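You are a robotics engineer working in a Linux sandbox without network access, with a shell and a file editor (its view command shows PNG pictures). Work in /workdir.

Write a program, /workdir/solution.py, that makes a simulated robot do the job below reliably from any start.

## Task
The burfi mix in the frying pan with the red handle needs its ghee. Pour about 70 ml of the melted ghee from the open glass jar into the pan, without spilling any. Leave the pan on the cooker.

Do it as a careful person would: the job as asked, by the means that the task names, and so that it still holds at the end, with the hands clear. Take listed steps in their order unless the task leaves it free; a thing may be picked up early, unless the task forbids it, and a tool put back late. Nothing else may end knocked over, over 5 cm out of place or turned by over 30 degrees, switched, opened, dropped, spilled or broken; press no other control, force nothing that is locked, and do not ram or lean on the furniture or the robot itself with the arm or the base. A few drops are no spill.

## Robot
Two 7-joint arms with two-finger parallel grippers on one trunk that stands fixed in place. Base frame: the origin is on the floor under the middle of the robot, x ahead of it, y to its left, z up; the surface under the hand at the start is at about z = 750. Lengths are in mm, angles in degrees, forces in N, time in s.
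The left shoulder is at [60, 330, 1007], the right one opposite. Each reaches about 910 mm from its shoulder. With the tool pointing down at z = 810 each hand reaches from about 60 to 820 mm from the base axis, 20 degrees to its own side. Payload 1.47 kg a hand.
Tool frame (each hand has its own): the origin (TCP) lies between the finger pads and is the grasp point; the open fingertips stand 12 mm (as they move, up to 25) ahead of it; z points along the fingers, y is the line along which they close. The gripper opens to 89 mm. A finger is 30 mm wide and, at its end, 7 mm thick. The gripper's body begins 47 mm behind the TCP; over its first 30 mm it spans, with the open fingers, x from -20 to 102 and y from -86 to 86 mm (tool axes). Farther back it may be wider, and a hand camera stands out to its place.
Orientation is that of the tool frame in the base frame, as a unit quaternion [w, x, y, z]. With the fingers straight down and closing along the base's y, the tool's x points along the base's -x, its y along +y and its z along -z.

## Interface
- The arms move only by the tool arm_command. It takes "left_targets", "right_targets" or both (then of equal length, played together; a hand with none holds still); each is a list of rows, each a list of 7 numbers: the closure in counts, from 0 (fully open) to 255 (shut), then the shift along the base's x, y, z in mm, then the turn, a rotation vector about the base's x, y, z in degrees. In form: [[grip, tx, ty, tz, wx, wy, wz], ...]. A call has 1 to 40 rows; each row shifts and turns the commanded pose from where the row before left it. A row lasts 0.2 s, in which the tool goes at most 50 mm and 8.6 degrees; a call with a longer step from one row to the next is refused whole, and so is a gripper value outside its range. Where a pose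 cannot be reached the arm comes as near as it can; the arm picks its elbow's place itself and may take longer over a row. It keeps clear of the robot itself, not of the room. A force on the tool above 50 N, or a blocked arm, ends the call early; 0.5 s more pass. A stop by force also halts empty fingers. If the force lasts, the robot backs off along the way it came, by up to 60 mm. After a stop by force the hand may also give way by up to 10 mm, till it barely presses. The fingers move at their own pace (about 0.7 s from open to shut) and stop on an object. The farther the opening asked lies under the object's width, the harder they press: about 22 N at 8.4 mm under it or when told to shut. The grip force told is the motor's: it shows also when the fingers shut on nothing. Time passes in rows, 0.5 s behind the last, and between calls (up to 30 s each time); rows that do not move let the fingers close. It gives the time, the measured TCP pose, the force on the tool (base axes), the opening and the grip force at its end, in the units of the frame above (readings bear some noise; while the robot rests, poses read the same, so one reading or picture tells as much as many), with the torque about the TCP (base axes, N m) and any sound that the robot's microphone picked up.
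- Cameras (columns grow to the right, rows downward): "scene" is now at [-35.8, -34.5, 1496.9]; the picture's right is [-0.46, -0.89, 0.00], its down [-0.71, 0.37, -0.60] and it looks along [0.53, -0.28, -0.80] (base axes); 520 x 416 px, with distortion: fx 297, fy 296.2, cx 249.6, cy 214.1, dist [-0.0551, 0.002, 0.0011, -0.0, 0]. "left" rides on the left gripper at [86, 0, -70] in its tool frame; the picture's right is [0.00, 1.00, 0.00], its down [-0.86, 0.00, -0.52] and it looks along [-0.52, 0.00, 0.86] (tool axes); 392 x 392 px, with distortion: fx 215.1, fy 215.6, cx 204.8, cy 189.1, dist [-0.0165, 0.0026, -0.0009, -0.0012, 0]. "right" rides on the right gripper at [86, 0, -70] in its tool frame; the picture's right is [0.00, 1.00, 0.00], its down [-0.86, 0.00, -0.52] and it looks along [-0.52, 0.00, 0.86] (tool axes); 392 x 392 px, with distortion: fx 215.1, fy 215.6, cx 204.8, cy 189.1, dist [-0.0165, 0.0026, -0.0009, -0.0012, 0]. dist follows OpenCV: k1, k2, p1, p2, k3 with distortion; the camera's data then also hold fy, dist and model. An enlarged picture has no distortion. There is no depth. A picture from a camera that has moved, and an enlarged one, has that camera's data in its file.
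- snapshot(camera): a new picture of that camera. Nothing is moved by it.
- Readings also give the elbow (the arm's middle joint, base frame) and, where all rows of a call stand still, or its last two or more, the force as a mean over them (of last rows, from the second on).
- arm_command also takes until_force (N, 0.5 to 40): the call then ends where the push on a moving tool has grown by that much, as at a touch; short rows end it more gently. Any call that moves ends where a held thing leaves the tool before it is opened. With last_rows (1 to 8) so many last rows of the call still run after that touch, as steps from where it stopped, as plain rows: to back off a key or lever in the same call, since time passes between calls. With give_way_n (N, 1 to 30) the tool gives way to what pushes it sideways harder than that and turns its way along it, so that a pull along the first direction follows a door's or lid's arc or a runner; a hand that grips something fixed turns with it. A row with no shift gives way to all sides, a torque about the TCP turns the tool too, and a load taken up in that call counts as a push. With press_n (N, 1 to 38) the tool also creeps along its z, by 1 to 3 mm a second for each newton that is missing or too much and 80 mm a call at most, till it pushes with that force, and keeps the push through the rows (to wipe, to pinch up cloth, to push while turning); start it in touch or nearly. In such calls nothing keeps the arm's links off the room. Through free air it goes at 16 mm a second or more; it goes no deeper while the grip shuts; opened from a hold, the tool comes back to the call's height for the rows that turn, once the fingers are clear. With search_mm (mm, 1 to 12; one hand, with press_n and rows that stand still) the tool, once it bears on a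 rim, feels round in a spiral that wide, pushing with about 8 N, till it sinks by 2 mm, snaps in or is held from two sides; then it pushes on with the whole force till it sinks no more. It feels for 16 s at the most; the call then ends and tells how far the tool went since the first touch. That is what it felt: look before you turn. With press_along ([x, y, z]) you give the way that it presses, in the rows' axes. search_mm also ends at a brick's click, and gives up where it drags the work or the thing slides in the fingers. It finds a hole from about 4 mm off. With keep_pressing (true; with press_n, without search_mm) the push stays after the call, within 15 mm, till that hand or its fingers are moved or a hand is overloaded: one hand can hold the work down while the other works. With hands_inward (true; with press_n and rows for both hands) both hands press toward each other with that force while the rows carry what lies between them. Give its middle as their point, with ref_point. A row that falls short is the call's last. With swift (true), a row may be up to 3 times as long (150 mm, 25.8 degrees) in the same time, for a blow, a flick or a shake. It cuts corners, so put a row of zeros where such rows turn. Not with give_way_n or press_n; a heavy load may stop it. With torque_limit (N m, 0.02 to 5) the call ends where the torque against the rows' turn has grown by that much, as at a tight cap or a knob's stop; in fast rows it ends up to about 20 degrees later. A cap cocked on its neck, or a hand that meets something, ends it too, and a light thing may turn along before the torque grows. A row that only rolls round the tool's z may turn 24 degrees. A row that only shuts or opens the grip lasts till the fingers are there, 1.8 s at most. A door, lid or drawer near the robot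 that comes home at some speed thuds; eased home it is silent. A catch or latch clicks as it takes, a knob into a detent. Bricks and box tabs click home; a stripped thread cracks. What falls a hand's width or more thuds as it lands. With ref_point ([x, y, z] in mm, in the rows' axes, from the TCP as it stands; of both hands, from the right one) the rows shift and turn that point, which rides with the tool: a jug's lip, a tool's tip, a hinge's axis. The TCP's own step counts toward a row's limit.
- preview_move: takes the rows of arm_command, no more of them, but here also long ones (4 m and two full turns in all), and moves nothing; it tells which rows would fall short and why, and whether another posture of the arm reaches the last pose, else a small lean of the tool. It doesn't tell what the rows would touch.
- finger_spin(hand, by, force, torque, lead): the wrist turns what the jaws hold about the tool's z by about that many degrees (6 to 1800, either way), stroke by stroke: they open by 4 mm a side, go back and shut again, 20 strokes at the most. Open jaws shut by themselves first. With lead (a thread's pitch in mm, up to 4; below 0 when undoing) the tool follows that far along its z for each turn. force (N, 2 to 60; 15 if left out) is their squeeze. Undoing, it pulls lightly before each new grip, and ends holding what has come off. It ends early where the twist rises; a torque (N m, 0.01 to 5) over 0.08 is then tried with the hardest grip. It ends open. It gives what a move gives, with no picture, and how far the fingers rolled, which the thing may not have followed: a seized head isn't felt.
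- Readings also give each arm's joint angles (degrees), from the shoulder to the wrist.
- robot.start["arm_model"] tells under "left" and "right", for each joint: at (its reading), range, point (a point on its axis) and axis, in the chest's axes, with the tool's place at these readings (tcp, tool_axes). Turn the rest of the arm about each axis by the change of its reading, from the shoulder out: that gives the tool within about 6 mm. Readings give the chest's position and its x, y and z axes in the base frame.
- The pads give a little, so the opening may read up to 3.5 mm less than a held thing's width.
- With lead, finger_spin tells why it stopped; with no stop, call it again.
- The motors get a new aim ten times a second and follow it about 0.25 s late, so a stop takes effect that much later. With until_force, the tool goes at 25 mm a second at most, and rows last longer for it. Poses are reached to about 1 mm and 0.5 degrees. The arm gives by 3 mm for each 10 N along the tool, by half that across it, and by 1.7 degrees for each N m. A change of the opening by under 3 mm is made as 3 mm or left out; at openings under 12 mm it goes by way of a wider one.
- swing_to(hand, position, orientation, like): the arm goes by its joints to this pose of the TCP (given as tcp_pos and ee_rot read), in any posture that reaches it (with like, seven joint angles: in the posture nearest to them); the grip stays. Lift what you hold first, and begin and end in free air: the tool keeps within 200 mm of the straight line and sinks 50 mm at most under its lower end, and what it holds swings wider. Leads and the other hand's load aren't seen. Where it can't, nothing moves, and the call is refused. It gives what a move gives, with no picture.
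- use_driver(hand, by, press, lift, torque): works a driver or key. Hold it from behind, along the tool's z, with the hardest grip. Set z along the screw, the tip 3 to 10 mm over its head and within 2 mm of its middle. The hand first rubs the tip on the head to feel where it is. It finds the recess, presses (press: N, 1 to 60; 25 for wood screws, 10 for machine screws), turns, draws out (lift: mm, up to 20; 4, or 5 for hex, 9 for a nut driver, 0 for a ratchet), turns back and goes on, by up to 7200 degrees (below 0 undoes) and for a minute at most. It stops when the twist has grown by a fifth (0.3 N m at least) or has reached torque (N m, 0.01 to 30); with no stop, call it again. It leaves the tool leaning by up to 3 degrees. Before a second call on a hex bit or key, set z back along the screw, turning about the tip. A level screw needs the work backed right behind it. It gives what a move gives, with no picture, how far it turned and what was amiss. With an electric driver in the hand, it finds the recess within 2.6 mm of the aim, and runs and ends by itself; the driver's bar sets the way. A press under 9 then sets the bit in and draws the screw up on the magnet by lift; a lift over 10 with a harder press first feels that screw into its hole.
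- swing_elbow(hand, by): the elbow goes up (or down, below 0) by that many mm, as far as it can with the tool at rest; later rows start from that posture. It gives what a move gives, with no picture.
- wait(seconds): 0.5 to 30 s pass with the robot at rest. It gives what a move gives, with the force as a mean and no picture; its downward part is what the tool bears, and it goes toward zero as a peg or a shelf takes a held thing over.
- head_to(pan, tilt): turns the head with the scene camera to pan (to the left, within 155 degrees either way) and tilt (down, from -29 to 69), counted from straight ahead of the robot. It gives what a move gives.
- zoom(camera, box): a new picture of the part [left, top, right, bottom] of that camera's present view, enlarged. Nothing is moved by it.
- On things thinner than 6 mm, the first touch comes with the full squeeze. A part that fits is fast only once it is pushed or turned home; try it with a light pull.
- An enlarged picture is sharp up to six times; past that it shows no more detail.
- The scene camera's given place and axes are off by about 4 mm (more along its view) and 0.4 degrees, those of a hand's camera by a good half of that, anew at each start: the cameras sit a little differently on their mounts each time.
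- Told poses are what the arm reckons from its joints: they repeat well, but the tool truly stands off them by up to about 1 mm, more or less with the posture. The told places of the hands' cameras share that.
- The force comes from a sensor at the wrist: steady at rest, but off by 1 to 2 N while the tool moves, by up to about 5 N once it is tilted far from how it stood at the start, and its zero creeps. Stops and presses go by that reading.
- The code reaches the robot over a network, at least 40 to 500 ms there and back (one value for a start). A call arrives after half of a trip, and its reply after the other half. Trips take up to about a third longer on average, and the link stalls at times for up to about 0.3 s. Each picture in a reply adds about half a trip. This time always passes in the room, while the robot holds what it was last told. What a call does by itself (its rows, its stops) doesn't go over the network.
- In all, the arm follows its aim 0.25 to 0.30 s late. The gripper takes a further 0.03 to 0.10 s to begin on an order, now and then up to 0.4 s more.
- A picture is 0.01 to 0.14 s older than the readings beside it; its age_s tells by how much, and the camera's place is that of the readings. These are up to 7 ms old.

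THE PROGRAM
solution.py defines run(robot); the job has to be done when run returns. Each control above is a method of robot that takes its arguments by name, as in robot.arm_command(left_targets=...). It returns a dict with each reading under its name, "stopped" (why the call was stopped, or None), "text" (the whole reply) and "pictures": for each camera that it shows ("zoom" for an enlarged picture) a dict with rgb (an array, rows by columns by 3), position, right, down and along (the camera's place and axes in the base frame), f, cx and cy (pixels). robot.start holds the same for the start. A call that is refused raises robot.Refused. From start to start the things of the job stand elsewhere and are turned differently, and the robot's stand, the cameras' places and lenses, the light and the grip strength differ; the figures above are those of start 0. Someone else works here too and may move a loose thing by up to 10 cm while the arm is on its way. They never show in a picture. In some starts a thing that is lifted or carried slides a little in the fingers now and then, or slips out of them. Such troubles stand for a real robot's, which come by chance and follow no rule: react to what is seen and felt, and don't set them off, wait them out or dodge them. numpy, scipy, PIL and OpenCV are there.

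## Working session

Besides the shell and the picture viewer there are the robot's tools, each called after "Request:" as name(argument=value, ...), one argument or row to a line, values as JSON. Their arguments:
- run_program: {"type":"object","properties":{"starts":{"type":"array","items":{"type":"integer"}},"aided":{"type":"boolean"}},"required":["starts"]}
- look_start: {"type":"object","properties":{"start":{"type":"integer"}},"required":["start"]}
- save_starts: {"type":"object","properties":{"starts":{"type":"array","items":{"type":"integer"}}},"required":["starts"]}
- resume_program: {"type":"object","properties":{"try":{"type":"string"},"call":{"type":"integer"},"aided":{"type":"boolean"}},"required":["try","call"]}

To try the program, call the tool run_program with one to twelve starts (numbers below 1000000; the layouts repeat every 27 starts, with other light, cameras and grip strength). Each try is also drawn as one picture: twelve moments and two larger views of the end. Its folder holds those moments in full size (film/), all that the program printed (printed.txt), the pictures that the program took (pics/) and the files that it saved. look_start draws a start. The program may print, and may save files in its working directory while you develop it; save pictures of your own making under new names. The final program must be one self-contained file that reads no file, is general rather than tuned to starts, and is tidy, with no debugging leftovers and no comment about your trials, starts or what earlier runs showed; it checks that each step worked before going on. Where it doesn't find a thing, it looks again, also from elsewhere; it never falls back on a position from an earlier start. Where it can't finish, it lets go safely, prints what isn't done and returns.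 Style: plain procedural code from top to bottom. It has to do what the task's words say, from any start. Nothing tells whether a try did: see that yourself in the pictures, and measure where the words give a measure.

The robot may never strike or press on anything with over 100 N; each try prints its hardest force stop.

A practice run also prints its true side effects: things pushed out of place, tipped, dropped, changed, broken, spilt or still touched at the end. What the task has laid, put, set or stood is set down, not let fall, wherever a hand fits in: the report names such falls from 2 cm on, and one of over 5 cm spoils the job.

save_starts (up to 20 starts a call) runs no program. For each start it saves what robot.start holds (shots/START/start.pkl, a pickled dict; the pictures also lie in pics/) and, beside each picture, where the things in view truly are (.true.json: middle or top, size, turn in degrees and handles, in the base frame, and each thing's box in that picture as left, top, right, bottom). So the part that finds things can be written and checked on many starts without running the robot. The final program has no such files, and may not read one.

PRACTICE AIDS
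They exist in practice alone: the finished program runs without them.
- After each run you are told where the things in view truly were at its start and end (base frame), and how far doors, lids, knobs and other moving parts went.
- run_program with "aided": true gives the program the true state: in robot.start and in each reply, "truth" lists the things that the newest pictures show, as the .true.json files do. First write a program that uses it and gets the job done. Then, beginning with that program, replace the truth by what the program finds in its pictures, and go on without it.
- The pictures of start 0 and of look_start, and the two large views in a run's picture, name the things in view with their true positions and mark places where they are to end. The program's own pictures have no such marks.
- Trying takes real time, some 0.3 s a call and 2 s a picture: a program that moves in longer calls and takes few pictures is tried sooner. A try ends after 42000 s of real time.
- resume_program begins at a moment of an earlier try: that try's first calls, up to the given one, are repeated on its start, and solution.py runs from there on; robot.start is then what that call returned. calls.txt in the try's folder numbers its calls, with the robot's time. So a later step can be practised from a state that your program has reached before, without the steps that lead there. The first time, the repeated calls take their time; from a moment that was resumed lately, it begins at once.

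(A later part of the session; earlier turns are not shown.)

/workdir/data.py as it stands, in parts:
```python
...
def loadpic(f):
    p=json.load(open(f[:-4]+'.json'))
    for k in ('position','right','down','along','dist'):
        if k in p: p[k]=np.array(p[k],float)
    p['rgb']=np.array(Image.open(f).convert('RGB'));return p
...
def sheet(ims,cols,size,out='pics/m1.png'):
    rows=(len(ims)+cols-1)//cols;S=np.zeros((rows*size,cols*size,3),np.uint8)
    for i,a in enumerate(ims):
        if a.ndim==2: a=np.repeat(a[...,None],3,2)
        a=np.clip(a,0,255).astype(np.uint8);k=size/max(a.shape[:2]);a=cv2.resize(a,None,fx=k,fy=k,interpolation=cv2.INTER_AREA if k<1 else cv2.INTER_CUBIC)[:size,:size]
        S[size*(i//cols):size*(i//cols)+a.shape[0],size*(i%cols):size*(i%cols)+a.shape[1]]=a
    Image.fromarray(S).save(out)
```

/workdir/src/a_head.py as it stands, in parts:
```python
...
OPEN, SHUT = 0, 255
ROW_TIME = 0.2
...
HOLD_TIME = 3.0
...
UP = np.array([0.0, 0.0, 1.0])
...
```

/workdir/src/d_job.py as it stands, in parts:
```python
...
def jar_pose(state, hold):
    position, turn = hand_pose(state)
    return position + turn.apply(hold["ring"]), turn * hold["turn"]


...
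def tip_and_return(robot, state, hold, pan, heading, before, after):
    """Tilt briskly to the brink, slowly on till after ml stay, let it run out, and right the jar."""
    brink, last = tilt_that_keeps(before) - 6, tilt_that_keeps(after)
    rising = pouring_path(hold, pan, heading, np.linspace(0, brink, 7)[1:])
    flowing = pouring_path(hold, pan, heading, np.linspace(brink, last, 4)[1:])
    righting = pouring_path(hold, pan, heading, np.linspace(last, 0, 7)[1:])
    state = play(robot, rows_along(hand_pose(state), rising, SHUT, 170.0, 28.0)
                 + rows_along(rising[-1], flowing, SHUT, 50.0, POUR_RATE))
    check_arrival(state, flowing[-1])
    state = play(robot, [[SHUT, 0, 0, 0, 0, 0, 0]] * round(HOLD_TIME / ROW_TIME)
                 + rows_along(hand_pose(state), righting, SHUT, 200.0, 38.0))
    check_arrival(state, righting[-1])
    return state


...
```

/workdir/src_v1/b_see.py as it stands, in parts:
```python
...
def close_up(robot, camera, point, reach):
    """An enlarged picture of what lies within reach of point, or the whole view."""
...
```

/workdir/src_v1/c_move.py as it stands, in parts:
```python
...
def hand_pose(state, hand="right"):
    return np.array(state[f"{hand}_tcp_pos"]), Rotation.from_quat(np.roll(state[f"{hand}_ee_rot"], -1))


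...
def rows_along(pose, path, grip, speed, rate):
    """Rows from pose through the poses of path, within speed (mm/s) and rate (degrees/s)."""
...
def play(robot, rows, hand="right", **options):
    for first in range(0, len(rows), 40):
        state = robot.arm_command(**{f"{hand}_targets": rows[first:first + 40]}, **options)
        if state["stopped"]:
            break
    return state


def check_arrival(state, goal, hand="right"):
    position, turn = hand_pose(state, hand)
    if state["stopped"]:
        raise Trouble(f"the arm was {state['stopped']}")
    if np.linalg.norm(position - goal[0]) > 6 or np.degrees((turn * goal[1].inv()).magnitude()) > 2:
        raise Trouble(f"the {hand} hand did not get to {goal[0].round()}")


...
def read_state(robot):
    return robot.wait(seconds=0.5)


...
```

```bash
cd /workdir && ls runs/032_start1016; cat runs/032_start1016/calls.txt | cut -c1-200; cat runs/032_start1016/printed.txt
```

```text
calls.txt
dev.pkl
film
film.png
pics
printed.txt
solution.py
1 3.0 s arm_command
2 3.1 s snapshot
3 3.3 s snapshot
4 3.5 s zoom
5 9.2 s swing_to
6 9.3 s preview_move
7 12.4 s arm_command
8 12.5 s snapshot
9 16.9 s arm_command
10 17.0 s snapshot
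11 20.6 s arm_command
12 20.7 s snapshot
13 22.0 s arm_command
14 22.1 s snapshot
15 22.3 s zoom
16 25.9 s arm_command
17 26.0 s preview_move
18 29.5 s arm_command
19 29.6 s snapshot
20 30.8 s arm_command
21 30.9 s snapshot
22 31.0 s zoom
23 32.2 s arm_command
24 32.4 s snapshot
25 32.5 s zoom
26 33.9 s arm_command
27 34.0 s snapshot
28 34.2 s zoom
29 34.4 s snapshot
30 41.2 s arm_command
31 47.2 s arm_command
32 47.4 s snapshot
33 47.5 s zoom
34 47.8 s snapshot
35 54.0 s arm_command
36 60.2 s arm_command
37 60.3 s snapshot
38 60.5 s zoom
39 60.7 s snapshot
40 66.9 s arm_command
41 72.9 s arm_command
42 73.0 s snapshot
43 73.2 s zoom
44 74.5 s wait
45 79.0 s arm_command
46 81.7 s arm_command
47 81.8 s snapshot
48 82.0 s zoom
49 83.2 s wait
50 84.3 s arm_command
51 86.3 s arm_command
52 86.4 s snapshot
Not done as asked: poured about 82 ml of ghee into the pan.
```

```bash
cd /workdir && python3 slide.py 032_start1016 032_start1011 032_start1019 032_start1020 032_start1005 020_start1004 020_start1005 019_start25 020_start1003
```

```text
032_start1016 jar[247.7 124.5]; jar[244.3 120.9]; jar[244.6 121.3]; jar[243.7 120.6]; 22s z806 o66.1 g28; RING fwd3.0 side1.2 up28.7; 26s z1018 o65.2 g27; 30s z1016 o65.2 g27; 31s z1017 o65.2 g27; RING fwd3.8 side1.1 up28.3; LEAN -0.9/-0.2 d43.0; 32s z1017 o65.2 g26; RING fwd4.3 side0.9 up28.6; LEAN -1.7/-0.0 d43.3; 34s z1016 o65.2 g26; RING fwd3.6 side1.0 up28.0; LEAN -1.0/-0.3 d43.2; 41s z916 o65.2 g27; 47s z1018 o65.2 g27; RING fwd4.8 side0.7 up26.5; LEAN -3.2/-0.2 d61.3; 54s z918 o65.2 g27; 60s z1019 o65.2 g26; RING fwd4.0 side0.6 up23.8; LEAN -4.3/-0.2 d62.3; 67s z919 o65.5 g27; 73s z1022 o65.5 g27; RING fwd2.6 side0.9 up16.2; LEAN -8.5/-0.0 d68.7; 74s z1022 o65.5 g26; 79s z859 o65.5 g27; 82s z821 o65.5 g27; RING fwd0.2 side0.8 up15.8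; 83s z821 o65.5 g27; jar[250.7 119.9] 

032_start1011 jar[430.9  85.3]; jar[437.8  85.4]; jar[437.5  86.3]; jar[438.2  84.9]; 24s z806 o67.7 g28; RING fwd8.1 side-2.8 up22.3; 29s z1017 o67.7 g28; 32s z1023 o67.0 g26; 33s z1023 o67.0 g26; RING fwd6.1 side-2.7 up20.6; LEAN -0.9/-0.1 d40.8; 35s z1024 o67.0 g26; RING fwd6.7 side-2.8 up21.2; LEAN -1.3/-0.0 d41.0; 38s z1024 o67.0 g26; RING fwd7.1 side-2.4 up21.4; LEAN -1.0/-0.1 d40.8; 46s z920 o65.2 g23; 52s z1024 o65.2 g23; RING fwd9.3 side-2.6 up20.4; LEAN -3.3/-0.5 d61.6; 54s z1024 o65.2 g23; 57s z847 o65.2 g22; 60s z807 o65.5 g23; RING fwd12.2 side-2.7 up22.4; 62s z807 o65.5 g23; jar[441.4  84.1] 

032_start1019 jar[315.6  69.4]; jar[318.4  68.9]; jar[318.1  68.8]; jar[318.4  68.5]; 25s z806 o67.2 g28; RING fwd5.5 side-0.3 up26.5; 30s z1017 o67.2 g28; 34s z1019 o67.2 g28; 35s z1019 o67.2 g28; RING fwd5.8 side-1.6 up26.4; LEAN -1.0/0.1 d39.7; 37s z1018 o67.2 g28; RING fwd6.1 side-1.8 up26.7; LEAN -1.2/-0.0 d39.7; 40s z1019 o67.2 g28; RING fwd6.2 side-1.5 up26.3; LEAN -1.3/-0.0 d39.8; 48s z917 o67.2 g28; 54s z1020 o66.5 g26; RING fwd8.4 side-1.8 up25.7; LEAN -0.3/-0.0 d62.3; 56s z1019 o66.5 g26; 60s z847 o65.5 g23; 63s z814 o65.5 g23; RING fwd5.2 side-0.3 up21.4; 65s z814 o65.5 g23; jar[320.4  68.3] 

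032_start1020 jar[263.3 115.9]; jar[261.9 112.9]; jar[260.5 112.8]; jar[262.4 112.5]; 23s z806 o65.7 g28; RING fwd6.7 side0.8 up23.7; 27s z1018 o65.7 g28; 30s z1021 o65.7 g28; 32s z1021 o65.7 g28; RING fwd9.3 side0.4 up20.9; LEAN -2.8/0.0 d49.2; 33s z1024 o65.7 g28; RING fwd13.5 side0.1 up18.6; LEAN -3.7/0.0 d49.4; 35s z1028 o65.7 g28; RING fwd13.5 side1.1 up17.6; LEAN -1.6/0.0 d48.8; 43s z931 o65.7 g28; 49s z1030 o65.7 g28; RING fwd13.0 side0.6 up17.7; LEAN -0.5/-0.0 d72.0; 51s z1029 o65.7 g28; 55s z852 o65.7 g28; 58s z815 o65.7 g27; RING fwd12.0 side0.6 up17.0; 59s z815 o65.7 g28; jar[267.5 111.5] 

032_start1005 jar[374.2 124.1]; jar[369.6 135.4]; jar[367.5 136.2]; jar[369.4 135.7]; 26s z807 o67.2 g28; RING fwd7.6 side-2.7 up21.5; 31s z1018 o67.2 g28; 34s z1023 o67.2 g28; 36s z1023 o66.7 g27; RING fwd6.5 side-2.7 up20.7; LEAN -0.8/0.0 d49.1; 39s z1025 o66.7 g27; RING fwd6.3 side-2.8 up20.3; LEAN -0.5/-0.2 d49.1; 42s z1024 o66.7 g26; RING fwd6.0 side-2.6 up20.9; LEAN -0.4/-0.2 d49.0; 51s z923 o66.7 g27; 58s z1024 o65.5 g24; RING fwd8.3 side-2.9 up19.9; LEAN -0.7/-0.3 d71.8; 60s z1024 o65.5 g24; 64s z848 o65.5 g23; 67s z809 o65.5 g23; RING fwd10.8 side-2.6 up19.9; 69s z810 o65.5 g22; jar[373.2 136.4] 

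020_start1004 jar[338.8 113.4]; jar[340. 105.]; jar[338.3 104.7]; jar[339.3 104.3]; 22s z806 o66.0 g28; RING fwd5.6 side0.6 up24.4; 26s z977 o66.0 g28; 29s z979 o66.0 g28; 30s z928 o66.0 g28; 31s z929 o66.0 g28; RING fwd6.5 side-1.1 up24.2; LEAN -1.3/-0.3 d48.1; 33s z928 o66.0 g28; RING fwd6.6 side-1.5 up24.2; LEAN -0.9/-0.1 d47.9; 34s z928 o66.0 g27; RING fwd6.5 side-1.0 up24.4; LEAN -1.3/-0.2 d48.1; 40s z931 o65.3 g26; 47s z922 o65.3 g27; 50s z929 o65.3 g26; RING fwd6.2 side-1.0 up23.4; LEAN -4.1/-0.2 d67.7; 56s z920 o65.3 g27; 62s z924 o65.3 g27; 65s z931 o65.3 g27; RING fwd6.6 side-0.5 up22.7; LEAN -1.1/-0.2 d71.1; 66s z930 o65.3 g26; 70s z849 o65.3 g27; 73s z808 o65.3 g27; RING fwd6.1 side0.8 up23.3; 75s z808 o65.3 g27; jar[340.4 102.2] 

020_start1005 jar[374.2 124.1]; jar[369.6 135.5]; jar[367.5 136.1]; jar[369.6 135.8]; 26s z806 o67.2 g27; RING fwd7.7 side-2.5 up22.6; 31s z977 o66.7 g27; 34s z980 o65.3 g23; 36s z930 o65.3 g23; 38s z930 o65.3 g23; RING fwd3.6 side-2.9 up17.7; LEAN -4.7/-0.2 d50.3; 40s z936 o65.3 g22; RING fwd3.4 side-2.9 up16.3; LEAN -1.8/0.0 d50.7; 43s z937 o65.3 g23; RING fwd3.2 side-2.2 up16.4; LEAN -1.1/-0.1 d49.3; 49s z931 o65.3 g23; 57s z921 o65.3 g22; 61s z937 o65.3 g23; RING fwd3.3 side-2.3 up15.5; LEAN -0.3/0.2 d72.0; 63s z937 o65.3 g22; 67s z852 o65.5 g24; 70s z823 o65.5 g22; RING fwd2.1 side-2.9 up8.1; 72s z823 o65.5 g24; jar[376.1 135.4] 

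019_start25 jar[342.1  78.7]; jar[338.4  76.2]; jar[337.7  75.7]; jar[338.5  75.5]; 20s z806 o66.8 g28; RING fwd5.5 side0.2 up26.3; 23s z976 o66.8 g28; 27s z976 o66.8 g28; 28s z927 o66.8 g28; 29s z927 o66.8 g28; RING fwd5.4 side-0.8 up25.9; LEAN -0.8/-0.1 d43.7; 30s z927 o66.8 g28; RING fwd5.1 side-0.9 up25.7; LEAN -1.0/-0.3 d43.3; 32s z927 o66.8 g28; RING fwd5.3 side-1.0 up26.2; LEAN -1.1/-0.2 d43.7; 36s z930 o66.8 g28; 43s z919 o66.8 g29; 46s z927 o66.8 g28; RING fwd5.5 side-1.3 up25.7; LEAN 0.0/0.0 d64.8; 48s z927 o66.8 g28; 52s z846 o66.8 g28; 54s z806 o66.8 g28; RING fwd5.8 side0.4 up26.1; 56s z806 o66.8 g28; jar[338.   73.3] 

020_start1003 jar[328.3  70.1]; jar[335.4  64.6]; jar[334.4  64.6]; jar[335.4  64.4]; 21s z806 o65.7 g28; RING fwd5.9 side0.5 up24.7; 24s z976 o65.7 g28; 27s z978 o65.7 g28; 28s z928 o65.7 g28; 28s z929 o65.7 g28; RING fwd4.7 side-0.7 up24.5; LEAN -1.0/-0.1 d44.4; 30s z928 o65.7 g28; RING fwd4.9 side-1.0 up24.5; LEAN -1.1/0.1 d44.6; 31s z928 o65.7 g28; RING fwd4.7 side-1.1 up24.9; LEAN -1.5/-0.2 d44.7; 36s z930 o65.7 g28; 43s z918 o65.7 g27; 46s z929 o65.7 g28; RING fwd4.8 side-0.7 up24.3; LEAN -0.7/0.1 d67.3; 48s z928 o65.7 g28; 51s z846 o65.2 g28; 54s z815 o65.2 g27; RING fwd1.8 side0.1 up18.1; 55s z815 o65.2 g28; jar[340.1  61.6] 
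```

```bash
cd /workdir && cat look2.py; cat data.py | head -60; python3 - <<'E'
import json,glob,numpy as np
for f in sorted(glob.glob('runs/*/pics/*.json')):
    if 'true' in f: continue
    j=json.load(open(f))
    if 'along' in j and ('right' in f or 'zoom' in f):
        p=j['position']
        if p[2]<1200:
            up=-np.array(j['down'])
            if up[2]<-0.3: print(f,np.round(p),np.round(np.degrees(np.arctan2(-j['along'][2],-np.hypot(*j['along'][:2])))))
E
```

```text
import sys
src=''.join(open('src/%s.py'%n).read() for n in('a_head','b_see','c_move'))
src+='''
import pickle,traceback
def run(robot):
    P=[];pan=np.array([%s,RIM_Z]);S={'s':robot.start}
    pic=robot.start['pictures'].get('scene') or snapshot(robot,'scene');m=project(pic,pan+[-30,-15,-35]);box=[int(m[0]-60),int(m[1]-48),int(m[0]+60),int(m[1]+48)]
    def see(tag,n=1,gap=.5):
        for k in range(n):
            p=robot.zoom(camera='scene',box=box)['pictures']['zoom']
            P.append((tag,S['s']['clock'],{k:p.get(k) for k in('rgb','position','right','down','along','f','cx','cy')}))
            if k<n-1 and gap: S['s']=robot.wait(seconds=gap)
    def go(d,speed=150.):
        p,t=hand_pose(S['s']);S['s']=move(robot,S['s'],[(p+d,t)],SHUT,speed=speed)
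    def tip(a,rate=25.,dz=0):
        p,t=hand_pose(S['s']);S['s']=move(robot,S['s'],[(p+dz*UP,Rotation.from_rotvec(a*jar_turn(-65).apply([0,1,0]),degrees=True)*t)],SHUT,rate=rate)
    try:
        %s
    except Exception: print(traceback.format_exc()[-400:])
    pickle.dump((pan,P),open('w.pkl','wb'))
'''%tuple(sys.argv[1:3])
open('solution.py','w').write(src)
from lib import *
import pickle, glob
from PIL import Image
from scipy.ndimage import map_coordinates, gaussian_filter
def loadpic(f):
    p=json.load(open(f[:-4]+'.json'))
    for k in ('position','right','down','along','dist'):
        if k in p: p[k]=np.array(p[k],float)
    p['rgb']=np.array(Image.open(f).convert('RGB'));return p
def shot(i):
    s=pickle.load(open(f'shots/{i}/start.pkl','rb'));T={}
    for c in ['scene','left','right']:
        for t in json.load(open(f'shots/{i}/pics/000_{c}.true.json'))['things']: T.setdefault(t['name'],t)
    return s,T
def circ(c,r,n=72):
    a=np.linspace(0,2*np.pi,n,endpoint=False)
    return np.asarray(c,float)+r*np.stack([np.cos(a),np.sin(a),0*a],1)
def log(run):
    L=pickle.load(open(f'runs/{run}/log.pkl','rb'));return {t:(s,p) for t,s,p in L}
def sheet(ims,cols,size,out='pics/m1.png'):
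    rows=(len(ims)+cols-1)//cols;S=np.zeros((rows*size,cols*size,3),np.uint8)
    for i,a in enumerate(ims):
        if a.ndim==2: a=np.repeat(a[...,None],3,2)
        a=np.clip(a,0,255).astype(np.uint8);k=size/max(a.shape[:2]);a=cv2.resize(a,None,fx=k,fy=k,interpolation=cv2.INTER_AREA if k<1 else cv2.INTER_CUBIC)[:size,:size]
        S[size*(i//cols):size*(i//cols)+a.shape[0],size*(i%cols):size*(i%cols)+a.shape[1]]=a
    Image.fromarray(S).save(out)
runs/004_start3/pics/000_right.json [ 317. -229. 1175.] 121.0
runs/006_start1/pics/047_right.json [ 619. -177. 1005.] 121.0
runs/006_start1/pics/048_zoom.json [ 618. -177. 1004.] 121.0
runs/006_start1/pics/056_right.json [ 625. -181.  991.] 128.0
runs/006_start1/pics/057_zoom.json [ 625. -181.  991.] 128.0
runs/006_start1/pics/065_right.json [ 628. -182.  982.] 132.0
runs/006_start1/pics/066_zoom.json [ 628. -182.  982.] 132.0
runs/006_start1/pics/074_right.json [ 632. -185.  973.] 136.0
runs/006_start1/pics/075_zoom.json [ 632. -185.  973.] 136.0
runs/006_start1/pics/084_right.json [ 635. -186.  965.] 139.0
runs/006_start1/pics/085_zoom.json [ 635. -186.  966.] 139.0
runs/006_start1/pics/093_right.json [ 637. -188.  957.] 142.0
runs/006_start1/pics/094_zoom.json [ 637. -188.  957.] 142.0
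runs/006_start1/pics/102_right.json [ 639. -189.  953.] 145.0
runs/006_start1/pics/103_zoom.json [ 639. -189.  954.] 145.0
runs/006_start1/pics/112_right.json [ 641. -191.  950.] 149.0
runs/006_start1/pics/113_zoom.json [ 642. -191.  950.] 148.0
runs/008_start2/pics/031_zoom.json [ 614. -181.  956.] 140.0
runs/008_start2/pics/037_zoom.json [ 614. -181.  956.] 140.0
runs/008_start2/pics/043_zoom.json [ 614. -181.  956.] 140.0
runs/008_start2/pics/050_zoom.json [ 586. -166. 1015.] 112.0
runs/009_start0/pics/000_right.json [ 271. -296. 1187.] 121.0
runs/009_start11/pics/000_right.json [ 287. -117. 1188.] 121.0
runs/009_start12/pics/000_right.json [ 291. -267. 1172.] 121.0
runs/009_start14/pics/000_right.json [ 273. -156. 1194.] 121.0
runs/009_start16/pics/000_right.json [ 277. -286. 1195.] 121.0
runs/009_start22/pics/000_right.json [ 316. -228. 1176.] 121.0
runs/009_start3/pics/000_right.json [ 317. -229. 1175.] 121.0
runs/010_start0/pics/000_right.json [ 271. -296. 1187.] 121.0
runs/011_start11/pics/000_right.json [ 287. -117. 1188.] 121.0
runs/011_start14/pics/000_right.json [ 273. -156. 1194.] 121.0
runs/011_start16/pics/000_right.json [ 277. -286. 1195.] 121.0
runs/011_start22/pics/000_right.json [ 316. -228. 1176.] 121.0
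runs/013_start0/pics/000_right.json [ 271. -296. 1187.] 121.0
runs/014_start0/pics/000_right.json [ 271. -296. 1187.] 121.0
runs/015_start0/pics/000_right.json [ 271. -296. 1187.] 121.0
runs/016_start0/pics/000_right.json [ 271. -296. 1187.] 121.0
runs/016_start34/pics/000_right.json [ 257. -194. 1186.] 121.0
runs/018_start11/pics/000_right.json [ 287. -117. 1188.] 121.0
runs/019_start11/pics/000_right.json [ 287. -117. 1188.] 121.0
runs/019_start14/pics/000_right.json [ 273. -156. 1194.] 121.0
runs/019_start16/pics/000_right.json [ 277. -286. 1195.] 121.0
runs/019_start22/pics/000_right.json [ 316. -228. 1176.] 121.0
runs/019_start23/pics/000_right.json [ 291. -113. 1180.] 121.0
runs/019_start3/pics/000_right.json [ 317. -229. 1175.] 121.0
runs/020_start1009/pics/000_right.json [ 276. -147. 1167.] 121.0
runs/020_start1014/pics/000_right.json [ 277. -146. 1182.] 121.0
runs/032_start1017/pics/000_right.json [ 277. -152. 1165.] 121.0
runs/032_start1018/pics/000_right.json [ 283. -137. 1169.] 121.0
runs/032_start1019/pics/000_right.json [ 305. -251. 1163.] 121.0
```

```bash
cd /workdir && python3 - <<'E'
from data import *
fs=['006_start1/pics/047_right','006_start1/pics/048_zoom','006_start1/pics/094_zoom','006_start1/pics/103_zoom','006_start1/pics/113_zoom','008_start2/pics/031_zoom','008_start2/pics/037_zoom','008_start2/pics/043_zoom','006_start1/pics/112_right']
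sheet([loadpic('runs/'+f+'.png')['rgb'] for f in fs],3,392)
E
```

```text
(no output)
```

View /workdir/pics/m1.png

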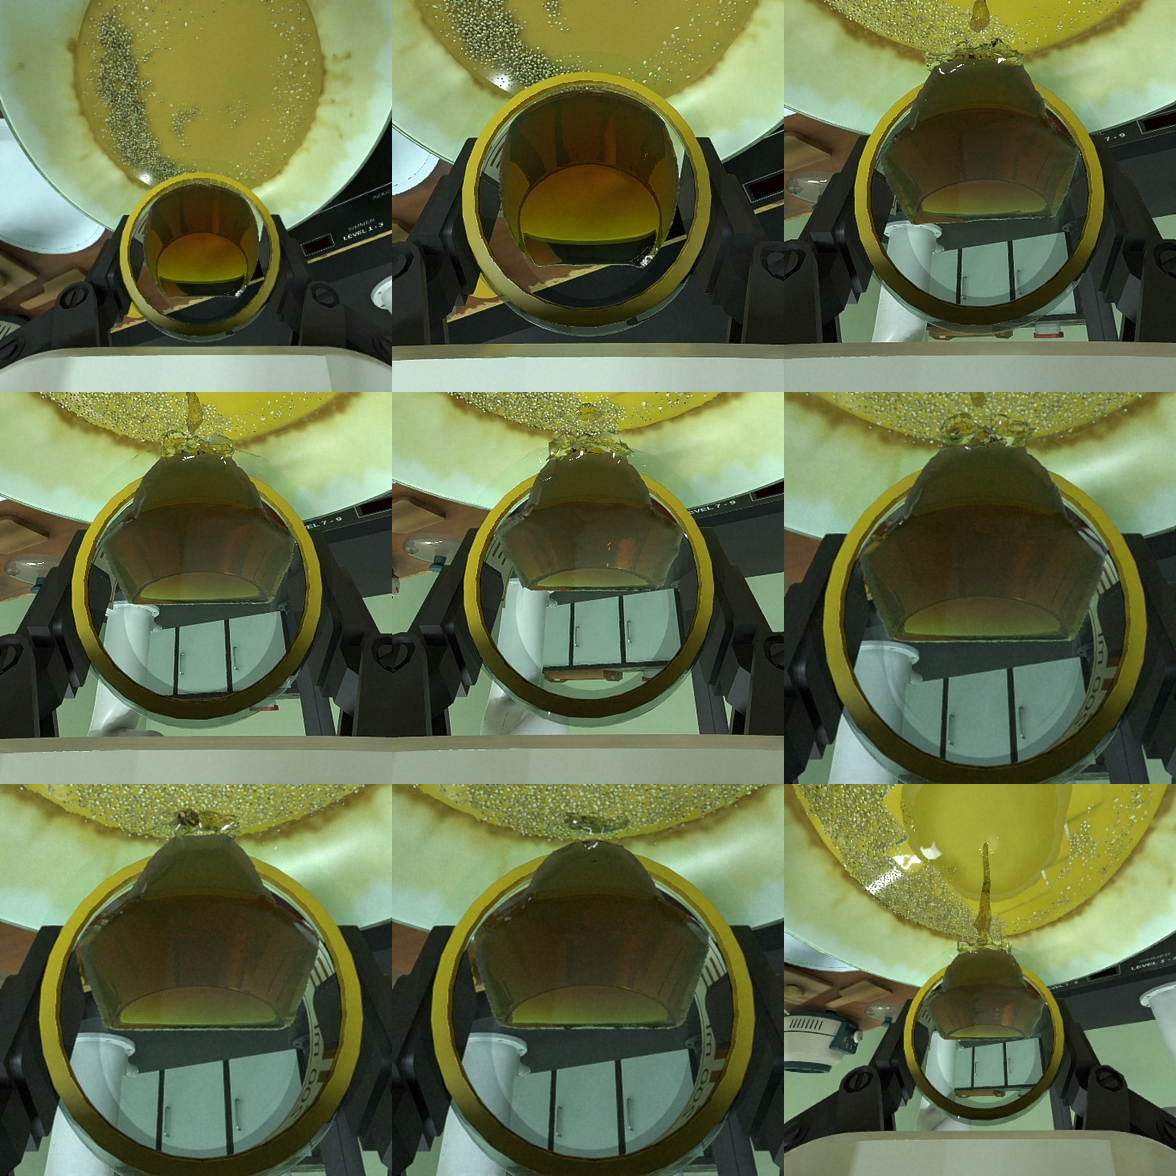

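```bash
cd /workdir && cat > solution.py <<'E'
def run(robot):
    robot.wait(seconds=4)
E
```

```text
(no output)
```

Request:
resume_program(
  try="032_start1016",
  call=39,
)

```text
start 1016: the program ran to its end; ended at 65 s after 1 calls; force stops 0; side effects: spilled 1 ml, and the words allow no drop; picture: runs/034_start1016/film.png
truly, at the start (base frame, mm): ghee jar middle [243.0, 121.0, 799.0], turned -127.0 degrees; frying pan middle [457.0, -119.0, 854.0], turned 82.0 degrees; minus key middle [314.0, 25.0, 811.0], slid to -0.0 (shut 0.0, open 0.0); plus key middle [314.0, 2.0, 811.0], slid to -0.0 (shut 0.0, open 0.0); heat key middle [315.0, -202.0, 811.0], slid to -0.0 (shut 0.0, open 0.0); power key middle [315.0, -225.0, 811.0], slid to -0.0 (shut 0.0, open 0.0); induction cooker middle [482.0, -100.0, 781.0], turned 90.0 degrees; ghee jar lid middle [270.0, 260.0, 757.0], turned 90.0 degrees; white plate middle [549.0, 205.0, 760.0], turned 90.0 degrees; ghee lump middle [462.0, -322.0, 763.0]; wooden paddle middle [382.0, 363.0, 755.0], turned 90.0 degrees
truly, at the end (base frame, mm): ghee jar middle [421.0, -96.0, 1004.0], turned 160.0 degrees; frying pan middle [460.0, -129.0, 854.0], turned 82.0 degrees; induction cooker middle [482.0, -100.0, 781.0], turned 90.0 degrees; plus key middle [314.0, 2.0, 811.0], slid to -0.0 (shut 0.0, open 0.0); heat key middle [315.0, -202.0, 811.0], slid to -0.0 (shut 0.0, open 0.0); minus key middle [314.0, 25.0, 811.0], slid to -0.0 (shut 0.0, open 0.0); power key middle [315.0, -225.0, 811.0], slid to -0.0 (shut 0.0, open 0.0); mixer grinder middle [333.0, 563.0, 816.0], turned -30.0 degrees; speed knob middle [284.0, 477.0, 800.0], turned to 0.0 degrees (shut 0.0, open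 120.0); polythene sheet middle [523.0, -318.0, 764.0], its own corners [[585.0, -359.0, 770.0], [512.0, -244.0, 777.0], [516.0, -258.0, 779.0], [567.0, -359.0, 796.0]], 44% lying open; flowered plate middle [487.0, -341.0, 760.0], turned 90.0 degrees; white plate middle [549.0, 205.0, 760.0], turned 90.0 degrees; checked towel middle [305.0, -392.0, 754.0], its own corners [[362.0, -498.0, 751.0], [360.0, -274.0, 751.0], [241.0, -290.0, 763.0], [244.0, -509.0, 757.0]], 34% lying open; mixer jar lid middle [278.0, 375.0, 769.0], turned 90.0 degrees; burfi portion middle [467.0, 399.0, 771.0]; burfi portion middle [523.0, 458.0, 772.0]
truly, parts that move: minus key slides from 0 (shut) to 0 (open) mm: -0 at the start, -0 to -0 on the way, -0 at the end; plus key slides from 0 (shut) to 0 (open) mm: -0 at the start, -0 to -0 on the way, -0 at the end; heat key slides from 0 (shut) to 0 (open) mm: -0 at the start, -0 to -0 on the way, -0 at the end; power key slides from 0 (shut) to 0 (open) mm: -0 at the start, -0 to -0 on the way, -0 at the end; speed knob turns from 0 (shut) to 120 (open) degrees: 0 at the start, 0 to 0 on the way, 0 at the end
```

```bash
cd /workdir && cp -r src src_v2 && python3 - <<'E'
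s=open('src/d_job.py').read()
old=s[s.index('    state = play(robot, [[SHUT, 0, 0, 0, 0, 0, 0]] * round(HOLD_TIME'):s.index('    check_arrival(state, righting[-1])')]
new='''    end = state["clock"] + HOLD_TIME
    ring, turn = jar_pose(state, hold)
    while state["clock"] < end - 1.6:
        close_up(robot, "right", ring - turn.apply(12 * UP), 42)
        state = read_state(robot)
    state = play(robot, [[SHUT, 0, 0, 0, 0, 0, 0]] * round((end - state["clock"]) / ROW_TIME)
                 + rows_along(hand_pose(state), righting, SHUT, 200.0, 38.0))
'''
open('src/d_job.py','w').write(s.replace(old,new))
E
python3 exp.py "*:DOSE_MARGIN=25" && python3 -c "import ast;ast.parse(open('solution.py').read())" && grep -n "DOSE_MARGIN" solution.py
```

```text
17:DOSE_MARGIN = 8.0
569:        if volume is not None and volume > DOSE - DOSE_MARGIN:
629:        if full - left > DOSE - DOSE_MARGIN:
674:        verdict = "Poured" if abs(poured - DOSE) <= DOSE_MARGIN else "Not done as asked: poured"
763:globals().update(dict(DOSE_MARGIN=25))
```

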